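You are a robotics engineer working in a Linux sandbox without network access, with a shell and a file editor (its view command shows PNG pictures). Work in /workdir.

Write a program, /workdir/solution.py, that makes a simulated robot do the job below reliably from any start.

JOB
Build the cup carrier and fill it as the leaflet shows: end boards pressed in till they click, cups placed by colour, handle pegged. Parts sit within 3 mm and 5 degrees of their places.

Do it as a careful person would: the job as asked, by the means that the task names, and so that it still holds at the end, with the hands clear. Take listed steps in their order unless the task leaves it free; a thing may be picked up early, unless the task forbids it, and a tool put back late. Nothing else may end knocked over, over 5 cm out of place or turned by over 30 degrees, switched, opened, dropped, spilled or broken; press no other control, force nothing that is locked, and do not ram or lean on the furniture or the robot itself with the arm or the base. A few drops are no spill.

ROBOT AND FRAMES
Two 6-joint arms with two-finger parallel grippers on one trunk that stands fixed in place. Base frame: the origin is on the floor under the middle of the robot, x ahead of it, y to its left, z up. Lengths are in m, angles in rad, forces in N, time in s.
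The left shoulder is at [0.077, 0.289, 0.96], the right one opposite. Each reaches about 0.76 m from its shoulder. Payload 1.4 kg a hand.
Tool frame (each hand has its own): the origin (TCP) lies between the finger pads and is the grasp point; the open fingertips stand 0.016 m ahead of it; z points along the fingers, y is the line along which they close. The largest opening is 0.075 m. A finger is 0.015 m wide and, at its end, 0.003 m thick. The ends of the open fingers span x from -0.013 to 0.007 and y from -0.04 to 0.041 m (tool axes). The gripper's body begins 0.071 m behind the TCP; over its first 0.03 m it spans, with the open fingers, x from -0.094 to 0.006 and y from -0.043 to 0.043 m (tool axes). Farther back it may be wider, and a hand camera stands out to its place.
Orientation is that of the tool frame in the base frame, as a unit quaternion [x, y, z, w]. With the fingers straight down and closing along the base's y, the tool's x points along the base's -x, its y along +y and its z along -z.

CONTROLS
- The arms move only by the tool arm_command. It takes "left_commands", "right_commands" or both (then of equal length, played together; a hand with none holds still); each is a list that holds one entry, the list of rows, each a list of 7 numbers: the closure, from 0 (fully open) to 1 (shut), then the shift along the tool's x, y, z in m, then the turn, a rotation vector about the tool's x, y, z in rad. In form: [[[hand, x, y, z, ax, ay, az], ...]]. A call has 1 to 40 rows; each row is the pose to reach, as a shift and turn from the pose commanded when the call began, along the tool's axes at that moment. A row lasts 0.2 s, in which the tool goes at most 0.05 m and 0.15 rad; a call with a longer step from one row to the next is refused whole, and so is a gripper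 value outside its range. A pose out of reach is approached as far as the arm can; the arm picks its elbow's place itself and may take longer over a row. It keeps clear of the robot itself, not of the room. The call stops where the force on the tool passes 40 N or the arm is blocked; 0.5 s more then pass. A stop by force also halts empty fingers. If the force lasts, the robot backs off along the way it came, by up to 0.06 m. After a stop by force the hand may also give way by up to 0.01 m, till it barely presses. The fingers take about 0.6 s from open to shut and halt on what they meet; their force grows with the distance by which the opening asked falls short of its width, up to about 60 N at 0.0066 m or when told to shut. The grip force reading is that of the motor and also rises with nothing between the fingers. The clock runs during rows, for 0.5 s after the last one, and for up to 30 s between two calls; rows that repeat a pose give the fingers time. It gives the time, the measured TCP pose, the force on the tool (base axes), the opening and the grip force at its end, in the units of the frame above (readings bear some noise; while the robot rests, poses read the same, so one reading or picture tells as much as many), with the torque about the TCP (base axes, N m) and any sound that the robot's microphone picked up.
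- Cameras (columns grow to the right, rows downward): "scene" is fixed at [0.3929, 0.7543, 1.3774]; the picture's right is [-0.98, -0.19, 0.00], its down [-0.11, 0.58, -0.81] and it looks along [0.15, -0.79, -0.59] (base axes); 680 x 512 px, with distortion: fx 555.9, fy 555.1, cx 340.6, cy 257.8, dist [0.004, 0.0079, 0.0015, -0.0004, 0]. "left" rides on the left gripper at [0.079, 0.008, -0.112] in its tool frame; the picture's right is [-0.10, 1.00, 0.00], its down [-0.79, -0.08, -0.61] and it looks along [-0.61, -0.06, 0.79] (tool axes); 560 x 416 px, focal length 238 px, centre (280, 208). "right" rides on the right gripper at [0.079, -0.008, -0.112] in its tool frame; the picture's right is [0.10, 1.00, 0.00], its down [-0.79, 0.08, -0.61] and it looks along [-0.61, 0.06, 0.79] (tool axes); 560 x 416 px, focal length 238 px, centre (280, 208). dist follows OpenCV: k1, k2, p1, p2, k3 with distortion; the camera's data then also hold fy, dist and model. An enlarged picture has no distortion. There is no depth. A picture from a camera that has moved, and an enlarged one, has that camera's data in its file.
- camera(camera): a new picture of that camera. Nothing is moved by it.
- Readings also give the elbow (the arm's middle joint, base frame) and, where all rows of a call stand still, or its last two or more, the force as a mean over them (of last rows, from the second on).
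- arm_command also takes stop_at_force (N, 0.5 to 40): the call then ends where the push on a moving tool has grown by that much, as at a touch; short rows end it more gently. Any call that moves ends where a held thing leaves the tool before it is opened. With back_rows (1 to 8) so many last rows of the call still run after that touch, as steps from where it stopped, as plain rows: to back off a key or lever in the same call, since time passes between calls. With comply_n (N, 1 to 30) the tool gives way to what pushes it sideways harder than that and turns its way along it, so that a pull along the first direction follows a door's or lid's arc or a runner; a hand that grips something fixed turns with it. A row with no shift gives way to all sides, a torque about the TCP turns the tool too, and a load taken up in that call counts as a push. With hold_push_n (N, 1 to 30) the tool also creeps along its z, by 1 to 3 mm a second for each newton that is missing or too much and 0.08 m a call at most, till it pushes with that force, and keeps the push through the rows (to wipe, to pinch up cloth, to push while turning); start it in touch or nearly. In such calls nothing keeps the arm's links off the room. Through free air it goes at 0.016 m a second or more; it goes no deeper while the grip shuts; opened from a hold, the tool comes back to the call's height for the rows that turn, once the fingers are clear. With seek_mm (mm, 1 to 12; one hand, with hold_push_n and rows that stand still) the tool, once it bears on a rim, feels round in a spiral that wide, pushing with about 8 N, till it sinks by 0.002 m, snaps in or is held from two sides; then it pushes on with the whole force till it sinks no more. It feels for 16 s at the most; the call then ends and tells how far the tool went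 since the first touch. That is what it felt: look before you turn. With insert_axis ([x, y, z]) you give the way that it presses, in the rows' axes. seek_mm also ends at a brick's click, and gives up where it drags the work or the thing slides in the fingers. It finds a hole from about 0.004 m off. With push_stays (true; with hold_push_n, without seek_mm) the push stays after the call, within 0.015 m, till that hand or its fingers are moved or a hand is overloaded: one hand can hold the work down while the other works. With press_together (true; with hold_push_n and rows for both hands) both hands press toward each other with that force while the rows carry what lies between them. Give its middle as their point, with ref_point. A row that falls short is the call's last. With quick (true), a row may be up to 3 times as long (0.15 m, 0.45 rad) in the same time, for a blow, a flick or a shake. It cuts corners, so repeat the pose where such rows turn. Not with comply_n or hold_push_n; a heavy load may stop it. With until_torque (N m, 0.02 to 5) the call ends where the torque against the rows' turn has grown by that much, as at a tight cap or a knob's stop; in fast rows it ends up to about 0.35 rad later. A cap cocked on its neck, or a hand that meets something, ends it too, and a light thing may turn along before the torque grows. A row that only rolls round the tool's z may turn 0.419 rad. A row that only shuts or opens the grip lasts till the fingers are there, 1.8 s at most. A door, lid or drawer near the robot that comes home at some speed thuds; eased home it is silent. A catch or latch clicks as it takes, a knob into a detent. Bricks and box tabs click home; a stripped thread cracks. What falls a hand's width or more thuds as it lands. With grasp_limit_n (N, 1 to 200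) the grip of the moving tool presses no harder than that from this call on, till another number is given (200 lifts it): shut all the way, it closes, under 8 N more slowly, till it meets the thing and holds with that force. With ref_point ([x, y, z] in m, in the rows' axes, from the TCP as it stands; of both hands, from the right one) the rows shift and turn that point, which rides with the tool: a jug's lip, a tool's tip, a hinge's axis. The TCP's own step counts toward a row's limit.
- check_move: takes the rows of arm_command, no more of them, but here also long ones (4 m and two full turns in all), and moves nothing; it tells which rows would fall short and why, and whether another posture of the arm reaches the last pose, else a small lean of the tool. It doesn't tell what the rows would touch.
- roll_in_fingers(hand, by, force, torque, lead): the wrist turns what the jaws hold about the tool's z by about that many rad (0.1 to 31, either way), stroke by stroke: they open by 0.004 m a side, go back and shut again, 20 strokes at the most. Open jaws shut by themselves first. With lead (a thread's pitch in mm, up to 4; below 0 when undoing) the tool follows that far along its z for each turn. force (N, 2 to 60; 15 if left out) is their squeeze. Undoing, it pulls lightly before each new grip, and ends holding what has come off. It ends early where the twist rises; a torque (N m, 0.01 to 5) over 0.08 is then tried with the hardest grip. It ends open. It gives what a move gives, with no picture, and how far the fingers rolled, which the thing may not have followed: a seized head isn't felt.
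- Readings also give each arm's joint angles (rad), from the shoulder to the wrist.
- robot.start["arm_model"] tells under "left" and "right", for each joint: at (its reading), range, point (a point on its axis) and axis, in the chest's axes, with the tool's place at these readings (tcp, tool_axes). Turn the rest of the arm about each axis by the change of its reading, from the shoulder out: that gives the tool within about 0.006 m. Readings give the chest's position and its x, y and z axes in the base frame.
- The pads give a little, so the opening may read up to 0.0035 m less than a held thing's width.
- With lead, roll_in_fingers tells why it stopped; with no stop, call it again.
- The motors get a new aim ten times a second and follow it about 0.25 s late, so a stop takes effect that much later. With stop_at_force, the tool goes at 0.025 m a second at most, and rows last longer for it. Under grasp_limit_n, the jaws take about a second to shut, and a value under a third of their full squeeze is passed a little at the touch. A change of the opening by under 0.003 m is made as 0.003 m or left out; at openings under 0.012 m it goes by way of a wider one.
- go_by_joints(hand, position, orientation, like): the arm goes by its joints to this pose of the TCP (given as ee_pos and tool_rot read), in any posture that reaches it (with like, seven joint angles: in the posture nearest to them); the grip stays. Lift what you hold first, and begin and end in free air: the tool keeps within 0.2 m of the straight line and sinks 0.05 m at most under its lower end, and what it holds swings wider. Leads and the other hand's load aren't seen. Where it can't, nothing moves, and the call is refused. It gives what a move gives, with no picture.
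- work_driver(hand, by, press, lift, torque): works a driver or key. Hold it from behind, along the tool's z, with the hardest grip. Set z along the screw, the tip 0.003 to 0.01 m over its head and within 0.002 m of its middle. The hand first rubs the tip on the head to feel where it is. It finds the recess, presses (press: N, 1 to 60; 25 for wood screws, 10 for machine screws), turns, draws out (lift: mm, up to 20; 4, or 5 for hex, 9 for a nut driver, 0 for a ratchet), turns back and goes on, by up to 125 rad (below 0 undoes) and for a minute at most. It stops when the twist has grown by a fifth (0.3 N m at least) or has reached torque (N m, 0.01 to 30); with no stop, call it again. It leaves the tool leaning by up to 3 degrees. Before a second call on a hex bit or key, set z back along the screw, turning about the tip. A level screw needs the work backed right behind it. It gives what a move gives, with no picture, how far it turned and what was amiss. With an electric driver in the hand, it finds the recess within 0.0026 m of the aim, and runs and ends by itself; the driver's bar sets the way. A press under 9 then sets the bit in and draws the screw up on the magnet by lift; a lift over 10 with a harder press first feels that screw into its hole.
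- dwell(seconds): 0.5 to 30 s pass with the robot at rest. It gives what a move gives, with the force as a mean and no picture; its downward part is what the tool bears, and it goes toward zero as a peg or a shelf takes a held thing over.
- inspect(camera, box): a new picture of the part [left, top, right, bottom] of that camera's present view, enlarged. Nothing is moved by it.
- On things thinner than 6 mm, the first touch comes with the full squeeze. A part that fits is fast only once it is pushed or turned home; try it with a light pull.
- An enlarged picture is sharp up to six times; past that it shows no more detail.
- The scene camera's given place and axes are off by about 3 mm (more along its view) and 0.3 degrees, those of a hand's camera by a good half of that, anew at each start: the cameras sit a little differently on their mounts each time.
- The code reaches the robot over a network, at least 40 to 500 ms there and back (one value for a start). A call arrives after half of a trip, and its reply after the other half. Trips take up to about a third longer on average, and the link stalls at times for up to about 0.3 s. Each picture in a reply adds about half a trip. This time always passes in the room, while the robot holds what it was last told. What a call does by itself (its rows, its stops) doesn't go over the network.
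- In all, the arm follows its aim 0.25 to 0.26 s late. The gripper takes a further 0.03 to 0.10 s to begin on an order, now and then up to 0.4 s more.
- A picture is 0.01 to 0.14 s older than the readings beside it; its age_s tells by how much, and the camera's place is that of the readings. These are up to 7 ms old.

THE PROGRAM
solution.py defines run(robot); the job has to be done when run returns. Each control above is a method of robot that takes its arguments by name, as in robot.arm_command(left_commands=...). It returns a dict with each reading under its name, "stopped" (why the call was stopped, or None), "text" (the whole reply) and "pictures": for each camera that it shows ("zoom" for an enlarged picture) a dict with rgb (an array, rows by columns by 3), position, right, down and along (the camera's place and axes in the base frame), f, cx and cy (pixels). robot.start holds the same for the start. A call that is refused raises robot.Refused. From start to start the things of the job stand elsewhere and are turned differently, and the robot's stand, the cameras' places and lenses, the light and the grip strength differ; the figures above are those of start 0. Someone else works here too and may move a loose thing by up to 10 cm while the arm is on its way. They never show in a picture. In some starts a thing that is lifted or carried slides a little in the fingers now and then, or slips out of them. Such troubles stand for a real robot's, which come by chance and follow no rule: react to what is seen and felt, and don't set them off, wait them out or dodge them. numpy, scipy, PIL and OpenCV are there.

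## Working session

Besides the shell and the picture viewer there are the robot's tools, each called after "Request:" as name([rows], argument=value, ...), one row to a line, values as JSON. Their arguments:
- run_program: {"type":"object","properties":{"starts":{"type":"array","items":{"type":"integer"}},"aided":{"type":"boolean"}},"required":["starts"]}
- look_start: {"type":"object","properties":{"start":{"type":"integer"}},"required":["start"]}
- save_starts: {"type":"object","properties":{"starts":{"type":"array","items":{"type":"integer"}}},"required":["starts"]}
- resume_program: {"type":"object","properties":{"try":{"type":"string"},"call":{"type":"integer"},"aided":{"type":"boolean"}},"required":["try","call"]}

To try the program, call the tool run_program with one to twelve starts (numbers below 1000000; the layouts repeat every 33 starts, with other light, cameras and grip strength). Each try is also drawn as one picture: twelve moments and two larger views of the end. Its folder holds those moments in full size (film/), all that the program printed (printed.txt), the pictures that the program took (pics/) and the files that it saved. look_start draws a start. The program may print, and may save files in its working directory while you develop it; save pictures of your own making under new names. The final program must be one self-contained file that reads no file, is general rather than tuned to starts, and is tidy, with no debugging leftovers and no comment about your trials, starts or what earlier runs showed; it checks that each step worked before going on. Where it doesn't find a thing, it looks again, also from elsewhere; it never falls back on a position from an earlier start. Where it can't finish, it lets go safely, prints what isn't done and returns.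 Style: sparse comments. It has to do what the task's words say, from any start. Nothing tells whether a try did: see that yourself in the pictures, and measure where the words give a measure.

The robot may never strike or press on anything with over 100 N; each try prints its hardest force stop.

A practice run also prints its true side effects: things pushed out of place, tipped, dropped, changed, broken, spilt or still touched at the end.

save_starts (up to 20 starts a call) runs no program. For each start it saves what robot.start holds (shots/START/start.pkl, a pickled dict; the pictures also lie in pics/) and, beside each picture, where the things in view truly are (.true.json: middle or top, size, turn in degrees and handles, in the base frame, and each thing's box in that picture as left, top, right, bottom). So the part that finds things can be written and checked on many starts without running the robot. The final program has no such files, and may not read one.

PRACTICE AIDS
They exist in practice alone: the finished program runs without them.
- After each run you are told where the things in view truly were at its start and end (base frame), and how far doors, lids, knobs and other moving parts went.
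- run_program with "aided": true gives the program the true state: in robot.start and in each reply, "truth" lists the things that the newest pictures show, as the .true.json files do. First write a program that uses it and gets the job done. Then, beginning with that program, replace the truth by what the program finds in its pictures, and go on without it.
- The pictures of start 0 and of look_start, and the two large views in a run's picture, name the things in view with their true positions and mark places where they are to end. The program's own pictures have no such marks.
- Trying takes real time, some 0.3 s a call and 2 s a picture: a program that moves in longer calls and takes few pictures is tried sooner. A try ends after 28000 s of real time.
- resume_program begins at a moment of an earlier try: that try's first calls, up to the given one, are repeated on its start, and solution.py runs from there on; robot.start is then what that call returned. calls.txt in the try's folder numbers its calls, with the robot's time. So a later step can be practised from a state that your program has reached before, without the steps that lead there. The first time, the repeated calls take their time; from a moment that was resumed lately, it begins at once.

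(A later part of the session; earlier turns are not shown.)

View /workdir/runs/036_start106/film.png

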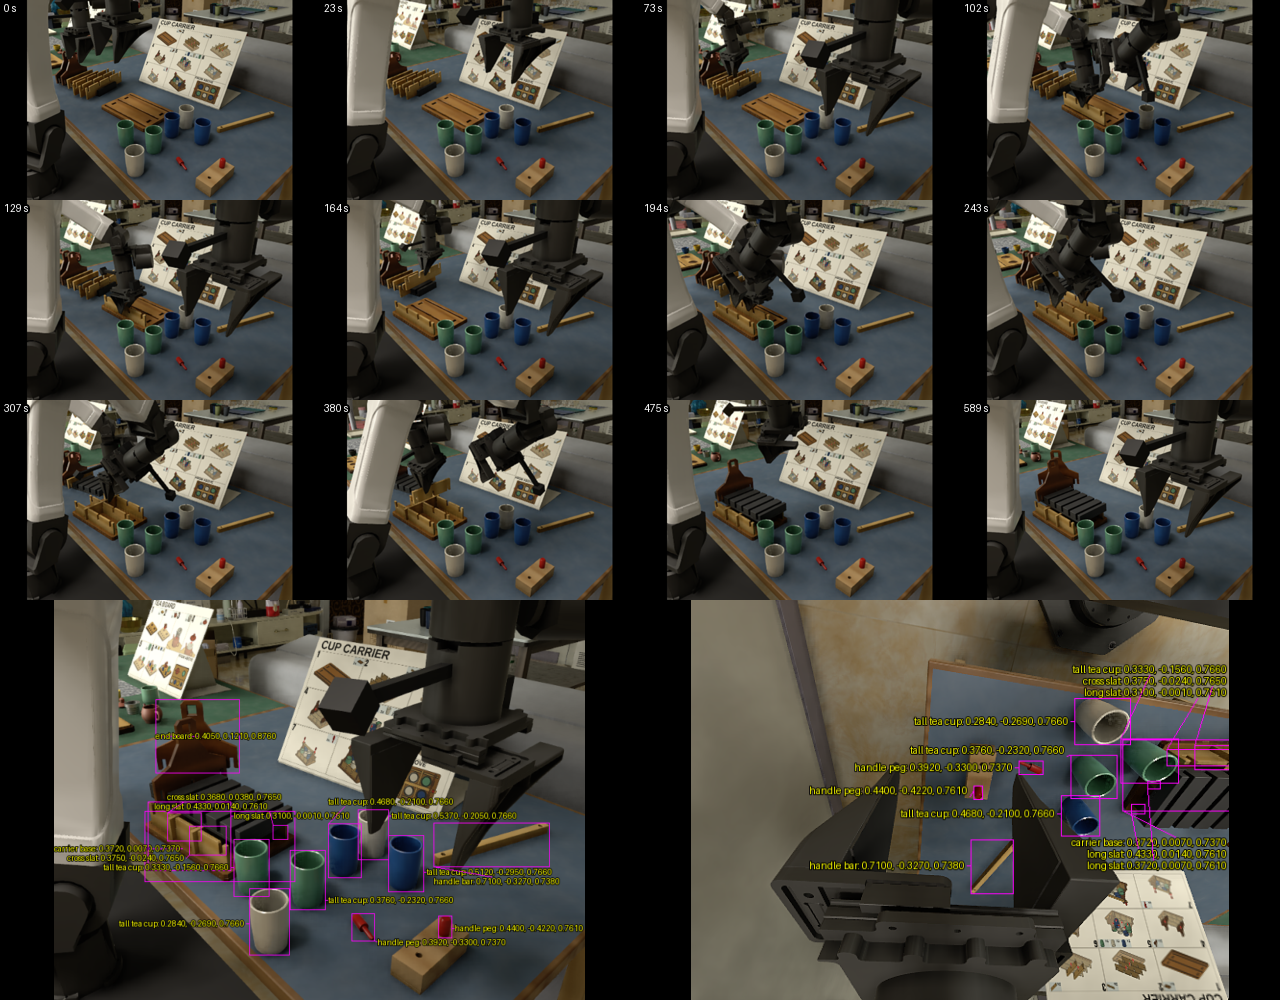

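```bash
cd /workdir; wc -l dev/src/*; du -sh runs
```

```text
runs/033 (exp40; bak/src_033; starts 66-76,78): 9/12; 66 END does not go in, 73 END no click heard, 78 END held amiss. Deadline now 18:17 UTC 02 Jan
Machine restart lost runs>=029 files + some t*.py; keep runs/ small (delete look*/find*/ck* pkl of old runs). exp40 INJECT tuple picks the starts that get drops
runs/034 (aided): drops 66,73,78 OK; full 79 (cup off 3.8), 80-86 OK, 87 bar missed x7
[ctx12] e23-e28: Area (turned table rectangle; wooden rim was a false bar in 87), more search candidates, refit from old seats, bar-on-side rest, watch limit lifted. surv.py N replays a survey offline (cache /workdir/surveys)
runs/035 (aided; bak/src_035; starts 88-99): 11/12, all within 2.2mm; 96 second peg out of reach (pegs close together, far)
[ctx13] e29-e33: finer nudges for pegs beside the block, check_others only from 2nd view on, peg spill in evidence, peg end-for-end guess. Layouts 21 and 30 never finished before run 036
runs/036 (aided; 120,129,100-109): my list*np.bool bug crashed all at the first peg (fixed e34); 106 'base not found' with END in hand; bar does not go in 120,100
   109 dev/src/a_geom.py
   155 dev/src/b_shapes.py
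   286 dev/src/c_vision.py
    57 dev/src/d_kin.py
   260 dev/src/e_find.py
   198 dev/src/f_hand.py
    76 dev/src/g_survey.py
    77 dev/src/h_stock.py
    79 dev/src/i_space.py
   200 dev/src/j_grasps.py
   282 dev/src/k_cell.py
   456 dev/src/l_handling.py
   562 dev/src/m_job.py
  2797 total
4.4G	runs
```

```bash
cd /workdir/dev; cat src/l_handling.py
```

```text
# ---------------------------------------------------------------- taking, fitting and putting down

IN_HAND = np.array([3 * MM, 1 * MM, 3 * MM, 0.7 * DEG, 3 * DEG, 0.7 * DEG])
CUP_IN_HAND = np.array([2 * MM, 1 * MM, 2 * MM, 0.4 * DEG, 0.4 * DEG, 0.4 * DEG])
LOCKED = spread(0.3, 0.2, 0.2, 0.1)
LEANS = [turn(x=a * DEG) for a in (-5, 5)]
END_FOR_END = shift(x=0.025) @ turn(z=math.pi)


def relabel(part, T):
    """Gives a part another of the poses that it can't be told apart in."""
    spin, node = inv(part.world()) @ T, part if part.parent.seat is None else part.parent
    node.T = node.T @ spin
    if node.seat is not None:
        node.seat = node.seat @ spin


class Handling(Cell):
    def approach(self, part, hand, grasp, pick):
        """Brings the open hand over a part and looks at it, and at what is round it, from there."""
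        relabel(part, pick.part)
        self.make_room(hand, pick.joints[[0, -1]])
        hand.open(grasp.wide)
        tips = apply(pick.part @ grasp.T, hull_at(grasp.wide))[:, 2].min()
        extra = max(corners(part)[:, 2].max() + 0.022 - tips - HOVER, 0)
        self.travel(hand, raised(hand, pick.joints[-1], extra))
        self.look([(hand, np.vstack([corners(part) + 0.06 * d for d in (EX, EY, -EX, -EY)]))], part)
        hand.slide(pose((0.75 * HOVER + extra) * way_up(hand.tool.T)) @ part.world() @ grasp.T)
        was = part.world()
        self.look([(hand, corners(part))], part, [END_FOR_END] if part.shape is PEG and abs(was[2, 2]) < 0.05 else ())
        if part.world()[:3, 2] @ was[:3, 2] < 0:
            raise Upset(f'the {part.name} lies the other way round')
        if hand.joints_for(part.world() @ grasp.T)[1] < -0.08:
            raise Upset(f'the {part.name} is farther off than it seemed')

    def grip(self, part, hand, grasp, T, back):
        """Eases the open hand onto a part that is at T, and shuts it."""
        opening = (1 - hand.closure) * OPEN
        for distance, leeway in [(0.02, 1.5)] * 2 + [(0, 0)] + [(0, 1.3)] * 2 * (not grasp.fitting):
            target = pose(distance * back) @ T @ grasp.T
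            miss = target[:3, 3] - hand.tool.T[:3, 3]
            if norm(np.cross(miss, back) if distance else miss) > leeway * MM:
                hand.slide(target, 0.25)
        spy('at', tw(inv(T @ grasp.T) @ hand.tool.T))  #DBG
        hand.shut(KINDS[part.shape].squeeze)
        spy('shut', hand.width, tw(inv(T @ grasp.T) @ hand.tool.T))  #DBG
        if abs(hand.width - grasp.width + MM) > 3.5 * MM:
            self.let_go(hand, opening, back)
            self.missed[part] += 1
            raise Upset(f'the {part.name} was missed', None if part.chain()[-1].name != 'foot' else part, 2)

    def let_go(self, hand, width, back=None):
        hand.load = None
        hand.relax()
        hand.open(width)
        hand.slide(pose(HOVER * (way_up(hand.tool.T) if back is None else back)) @ hand.tool.T, 0.25)

    def hold(self, part, hand, grasp):
        off = twist(inv(hand.tool.T) @ part.world() @ grasp.T) * IN_PLANE
        part.parent = seated(untwist(off), hand.tool, CUP_IN_HAND if KINDS[part.shape] is CUP else IN_HAND)
        part.T, part.share, hand.load, hand.grasp = inv(grasp.T), 1.0, part, grasp
        self.fallen.discard(part)

    def check_hold(self, hand):
        """Where a look has shown that the part slid in the fingers, the plan has to be made anew."""
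        part, slid = hand.load, untwist(twist(hand.load.parent.T) * IN_PLANE)
        if has_slid(slid, 8):
            self.hold(part, hand, Grasp(inv(slid @ part.T), hand.grasp.width / MM, 2, hand.grasp.fitting,
                                        spare=KINDS[part.shape].spare))
            raise Slid(f'the {part.name} slid in the fingers')

    def take(self, part, hand, grasp, pick):
        self.approach(part, hand, grasp, pick)
        self.grip(part, hand, grasp, part.world(), way_up(hand.tool.T))
        self.hold(part, hand, grasp)
        hand.slide(shift(z=HOVER) @ hand.tool.T, free=False)

    def lower(self, hand, option):
        """Brings what the hand holds down onto the bare table."""
        part = hand.load
        self.make_room(hand, option.joints[[0, -1]])
        self.travel(hand, option.joints[-1])
        self.look([(hand, np.vstack([corners(part), corners(part, option.part)]))], part)
        self.check_hold(hand)
        for height in (0.015, 0.002):
            hand.slide(shift(z=height) @ option.part @ inv(part.world()) @ hand.tool.T, 0.2, free=height > 0.01)
        hand.press(-3.5 * EZ)

    def set_down(self, hand, option):
        part = hand.load
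        self.lower(hand, option)
        heading = math.atan2(*part.world()[1::-1, 2]) if part.shape is PEG else yaw_of(option.part)
        part.parent = Node('foot', T=flat(*part.world()[:2, 3], heading), play=LOOSE)
        part.T = RESTS[part.shape][0][0]
        self.let_go(hand, hand.grasp.wide)
        self.look([(hand, corners(part))], part)

    def hand_over(self, giver, joints, grasp, spin, start):
        """Holds a part out in the air, where the other hand, coming from the joint angles `start`, takes it."""
        part, taker = giver.load, self.other(giver)
        self.park(taker)
        self.travel(giver, joints)
        taker.open(grasp.wide)
        if not self.try_travel(taker, start):
            raise Upset(f'the {taker.name} hand has no clear way')
        for distance in (0.035, None):
            self.look([(hand, corners(part)) for hand in self.hands], part)
            if distance:
                taker.slide(part.world() @ spin @ grasp.T @ shift(z=-distance), 0.25)
        self.grip(part, taker, grasp, part.world() @ spin, -taker.tool.T[:3, 2])
        part.T = part.T @ spin
        self.hold(part, taker, grasp)
        self.let_go(giver, giver.grasp.wide, -giver.tool.T[:3, 2])
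        self.park(giver)

    def drag(self, handle, hand, grasp, pick, stations):
        """Slides the carrier over the table through the stations, by one of its own parts."""
        foot = handle.chain()[-1]
        start = foot.T
        self.make_room(hand, hand.joints_for(stations @ inv(start) @ pick.part @ grasp.T)[0])
        self.approach(handle, hand, grasp, pick)
        self.grip(handle, hand, grasp, handle.world() @ upright(handle.parent), EZ)
        hold = inv(foot.T) @ hand.tool.T
        tools = stations @ inv(start) @ foot.T @ hold
        try:
            hand.drive(hand.joints_for(tools)[0], 0.25, -3 * EZ, free=False)
            lag = levelled(tools[-1] @ inv(hold)) @ inv(levelled(hand.tool.T @ inv(hold)))
            spy('dragged', tw(inv(tools[-1]) @ hand.tool.T), hand.force)  #DBG
            hand.slide(between(tools[-1], lag @ tools[-1], 0.8), 0.2, -3 * EZ, free=False)
            spy('dragged', tw(inv(tools[-1]) @ hand.tool.T), hand.force)  #DBG
            hand.relax()
        finally:
            foot.T = levelled(hand.tool.T @ inv(hold))
            self.let_go(hand, grasp.narrow)
        self.look([(hand, corners(self.family(handle)[0]))], handle, LEANS[:2 * (handle.shape is LONG)])

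    def sweep(self, part, hand, joints, T):
        """Draws the shut fingers through the joints, so that they bring a part to about T."""
        self.make_room(hand, joints)
        hand.open(0)
        self.travel(hand, joints[0])
        tools, was = np.array([hand.pose_at(q) for q in joints[1:]]), part.world()
        self.look([(hand, corners(part))], part)
        tools = pose(apply(part.world() @ inv(was), tools[0, :3, 3]) - tools[0, :3, 3]) @ tools
        for height in (0.022, 0):
            hand.slide(shift(z=height) @ tools[0], 0.25)
        hand.drive(np.clip(hand.joints_for(tools[1:])[0], Q_LOW, Q_HIGH), 0.25, free=False)
        part.parent.T, self.missed[part] = T @ inv(part.T), 0
        hand.open(OPEN)
        self.find_again(part)


def misfit(part, goal=None):
    """How far each corner of a part, or each end of a round one's axis, is from its place, in that place's axes."""
    X = part.shape.corners * ([0, 0, 1] if len(KINDS[part.shape].turns) > 2 else 1)
    goal = part.parent.parent.world() @ part.parent.seat if goal is None else goal
    return apply(inv(goal) @ part.world(), X) - X


def upright(seat):
    """What would turn a seated part back to how it should stand, leaving it where it is."""
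    return pose(r=(inv(seat.T) @ seat.seat)[:3, :3])


class Fitting:
    """Puts a part into its seat, or sets it right there, while the other hand looks on."""
    plunge, inside = 5 * MM, 4 * MM

    def __init__(self, cell, part, hand, grasp, seat):
        self.cell, self.part, self.hand, self.grasp, self.seat = cell, part, hand, grasp, seat
        self.kind, self.watched, self.lead = KINDS[part.shape], False, np.zeros(3)

    def goal(self, depth=0.0):
        return self.seat.parent.world() @ self.seat.seat @ pose(-self.kind.way * depth)

    def inward(self):
        return self.goal()[:3, :3] @ self.kind.way

    def aim(self, depth, lead=0):
        hold = inv(self.part.world()) @ self.hand.tool.T if self.hand.load else self.grasp.T
        return self.goal(depth) @ pose(self.bias(depth) + lead) @ hold

    def bias(self, depth):
        """By how much the part is to be beside its line at this depth."""
        return np.zeros(3)

    def depth(self):
        return -(misfit(self.part, self.goal()) @ self.kind.way).mean()

    def stray(self, end=1):
        """By how much the corners of the leading end (1) or of the other one (-1) are off their lines."""
        shape, way = self.part.shape, self.kind.way
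        off = misfit(self.part, self.goal())[end * (shape.corners - shape.centre) @ way > 0]
        return (off - self.bias(self.depth())) * (1 - abs(way))

    def aside(self):
        return norm(self.stray(), axis=1).max()

    def learn(self, miss):
        """A soft arm strays the same way each time, so the next move leads it the other way."""
        self.lead = np.clip(self.lead - miss, -5 * MM, 5 * MM)

    def sits(self):
        return self.clicked() and norm(misfit(self.part), axis=1).max() < self.kind.leeway

    def clicked(self):
        return True

    def watch(self, depth):
        dots, hand = self.part.shape.dots, self.hand
        leading = dots[np.argsort(-dots @ self.kind.way)[:len(dots) // 4:len(dots) // 200 + 1]]
        joints = hand.joints_for(np.array([self.aim(depth + 0.01), self.aim(depth / 2), self.aim(0)]))[0]
        self.watched = self.cell.watch(self.cell.other(hand), apply(self.goal(depth), leading), [*joints, hand.q])

    def look(self, guesses=()):
        focus = np.vstack([corners(self.part), corners(self.part, self.goal())])
        hands = [self.hand, self.cell.other(self.hand)][:1 + self.watched]
        self.cell.look([(hand, focus) for hand in hands], self.part, guesses)
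        self.note('seen', tw(self.part.parent.T if self.hand.load else np.eye(4)))  #DBG

    def note(self, word, *more):  #DBG
        spy('    ', word, tw(inv(self.goal()) @ self.part.world()), self.hand.force, *more)  #DBG

    def close_in(self, depth, aside, along, goes):
        """Small moves scatter, so they are repeated till the readings are near enough (mm)."""
        for _ in range(goes):
            if self.aside() < aside * MM and abs(self.depth() - depth) < along * MM:
                break
            self.hand.slide(self.aim(depth), 0.15)
            self.note('again')  #DBG

    def line_up(self, depth):
        if self.aside() > 0.035:
            raise Upset(f'the {self.part.name} has strayed from its seat')
        self.hand.slide(self.aim(depth), 0.2)
        self.look()
        self.close_in(depth, 1.4, 3, 2)

    def enter(self, mouth, goes):
        """One go at an opening: line up, move in softly, and jiggle where the part stands on the rim."""
        if goes in (2, 5):
            self.part.share = 1.0
        self.line_up(mouth + 5 * MM)
        self.hand.slide(self.aim(mouth - self.plunge, self.lead), 0.15, free=False)
        self.note('in')  #DBG
        if self.depth() > mouth - self.inside:
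            self.hand.shake(2.5 * self.inward(), min(1 + 0.1 * goes, 1.4))
            self.note('shaken')  #DBG
        if self.depth() > mouth - 2.5 * MM:
            self.learn(0.6 * self.stray().mean(0))

    def next_mouth(self, inside=None):
        """The opening that the part has yet to enter, or 0."""
        return max([0, *self.kind.mouths[self.kind.mouths < self.depth() + (inside or self.inside)]])

    def bring_home(self, goes):
        hand, push = self.hand, self.kind.push
        hand.slide(self.aim(0), 0.15, free=False)
        self.note('down')  #DBG
        if self.depth() > 3 * MM:
            hand.shake(3 * self.inward())
        hand.press(min(push * (1 + 0.6 * goes), push + 3 * goes + 9 * (push < 30)) * self.inward())
        self.note('pressed')  #DBG
        hand.press(np.zeros(3))
        self.look()
        return abs(self.depth()) < 2 * MM and self.clicked()

    def insert(self):
        """Works the part through its openings; tells whether it is past the last of them."""
        goes, last = 0, None
        for _ in range(24):
            mouth = self.next_mouth()
            goes, last = goes + 1 if mouth == last else 0, mouth
            if goes > (7 if mouth else 3):
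                break
            if not goes:
                self.lead = np.zeros(3)
            try:
                if mouth:
                    self.enter(mouth, goes)
                elif self.bring_home(goes):
                    break
            except Stopped:
                pass
        return not mouth

    def release(self):
        off = twist(inv(self.goal()) @ self.part.world())
        play = 1.5 * self.kind.play + np.r_[abs(self.kind.way), 0, 0, 0]
        self.seat.T = self.seat.seat @ untwist(np.clip(off, -play, play))
        self.part.parent, self.part.T = self.seat, np.eye(4)
        self.cell.let_go(self.hand, self.grasp.narrow, -self.inward())
        self.look(LEANS[:2 * (self.part.shape is LONG)])
        spy('SITS', self.part.name, norm(misfit(self.part), axis=1).max())  #DBG

    def grip_again(self):
        T = self.part.world() @ upright(self.seat)
        self.cell.grip(self.part, self.hand, self.grasp, T, -self.inward())
        self.cell.hold(self.part, self.hand, self.grasp)
        self.look()

    def work(self):
        hand, sag = self.hand, self.hand.sag
        self.watch(self.kind.mouths[0] if hand.load else 0)
        self.look()
        if hand.load:
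            self.cell.check_hold(hand)
        for goes in range(4):
            if not hand.load:
                if self.sits():
                    break
                self.grip_again()
            if not self.insert():
                raise Upset(f'the {self.part.name} does not go in')
            hand.sag = (sag + hand.sag) / 2
            self.release()
        return goes > 0

    def run(self):
        """Tells whether the part was touched. After a trouble it stays if it is well in, and is else drawn out."""
        hand, hover = self.hand, self.kind.mouths[0] + 0.02
        joints = hand.joints_for(self.aim(hover))[0]
        self.cell.travel(hand, raised(hand, joints, 0.025) if hand.load and self.kind.way[2] else joints)
        hand.heard = ''
        try:
            return self.work()
        except Upset as upset:
            if hand.load and upset.lost is not hand.load:
                if self.depth() < self.kind.mouths[-1] - 6 * MM and self.aside() < 5 * MM:
                    self.release()
                elif self.depth() < hover - 8 * MM:
                    hand.slide(pose((self.depth() - hover) * self.inward()) @ hand.tool.T, 0.2, free=False)
            raise


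class CrossFitting(Fitting):
    def slats(self):
        return [n for n in self.cell.family(self.seat) if n.shape is LONG]

    def bias(self, depth):
        """The long slats may lean, so their tops are met half way."""
        offsets = [wrap(apply(inv(self.goal()) @ n.world(), [0, 0, 0.029])[0], PITCH * MM) for n in self.slats()]
        return EX * (min(offsets) + max(offsets)) / 2 * (depth > 0.012)

    def release(self):
        for slat in self.slats():
            slat.parent.play = np.minimum(slat.parent.play, self.kind.play)
        super().release()


class EndFitting(Fitting):
    def clicked(self):
        if 'snap' in self.hand.heard:
            self.cell.clicked.add(self.part)
            for slat in (n for n in self.cell.family(self.seat) if n.shape in (LONG, CROSS)):
                slat.parent.play = LOCKED
        return self.part in self.cell.clicked


class CupFitting(Fitting):
    plunge = 10 * MM

    def bias(self, depth):
        """It comes down clear of the end board."""
        return self.seat.seat[0, :3] * -0.11 * self.seat.seat[0, 3] * (depth > 0.055)

    def bring_home(self, goes):
        if self.depth() > 6 * MM:
            self.line_up(4 * MM)
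        self.close_in(0.3 * MM, 0.8, 1.2, 8)
        self.look()
        return self.aside() < (1.1 + 0.2 * goes) * MM and self.depth() < 2 * MM


class BarFitting(Fitting):
    plunge, inside = 14 * MM, 9 * MM

    def enter(self, mouth, goes):
        if not goes:
            self.watch(mouth)
        super().enter(mouth, goes)
        self.look()

    def bring_home(self, goes):
        self.hand.slide(self.aim(0), 0.15)
        if self.depth() > 3 * MM:
            self.hand.shake(3 * self.inward())
        self.close_in(0, 3, 0.7, 6)
        self.look()
        return abs(self.depth()) < MM


def slanting(grasp):
    return grasp.T[2, 2] > -0.85


class PegFitting(Fitting):
    """A peg is a push fit and would turn in slanting fingers, so these only start it, if others can take over."""

    def __init__(self, cell, part, hand, grasp, seat):
        super().__init__(cell, part, hand, grasp, seat)
        grasps = [g for _, g in reach(cell.spaces(part), PEG, [self.goal()], True)]
        self.enough = 0.0185 if slanting(grasp) and not all(map(slanting, grasps)) else 0.7 * MM

    def bias(self, depth):
        """On its way in it takes the bar to the middle."""
        return self.seat.seat[0, :3] * -misfit(self.seat.parent)[:, 0].mean() * (depth < 0.012)

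    def sits(self):
        return self.depth() < self.enough + 0.8 * MM and norm(self.bias(self.enough)) < KINDS[BAR].leeway

    def enter(self, mouth, goes):
        super().enter(mouth, goes)
        self.look()

    def next_mouth(self):
        """It sticks as soon as its tip is in."""
        return super().next_mouth(0.5 * MM if self.aside() < 1.8 * MM else None)

    def bring_home(self, goes):
        """It goes in bit by bit, under a push that grows only while it stands still."""
        hand, push = self.hand, 4
        hand.shut(200)
        for k in range(40):
            before = self.depth()
            if before < self.enough - goes * 0.3 * MM or push > (30 if before < 0.019 else 18):
                break
            hand.slide(self.aim(max(before - 3 * MM, 0), self.lead), 0.15, push * self.inward(), free=False)
            self.note('step', push, self.lead * 1e3)  #DBG
            self.learn(0.4 * self.stray(-1).mean(0))
            push += 2 * (before - self.depth() < 1.2 * MM)
            if k % 4 == 3:
                self.look()
        if self.enough < MM:
            hand.press(min(push + 4 + 3 * goes, 33) * self.inward())
        hand.press(np.zeros(3))
        self.look()
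        if self.depth() < 1.5 * MM:
            self.centre_bar()
        return self.depth() < self.enough + 0.6 * MM

    def centre_bar(self):
        bar, hand = self.seat.parent, self.hand
        along = bar.world()[:3, 0]
        for least in (1.4 * MM, 0.9 * MM, 0.9 * MM):
            off = (self.part.world() - self.goal())[:3, 3] @ along + misfit(bar)[:, 0].mean()
            if abs(off) < least:
                break
            hand.slide(pose(-off * along) @ hand.tool.T, 0.15)
            self.note('centred', off)  #DBG


def fit_in(cell, part, hand, grasp, seat):
    fittings = {CROSS: CrossFitting, END: EndFitting, BAR: BarFitting, PEG: PegFitting,
                **dict.fromkeys(CUPS.values(), CupFitting)}
    return fittings.get(part.shape, Fitting)(cell, part, hand, grasp, seat).run()
```

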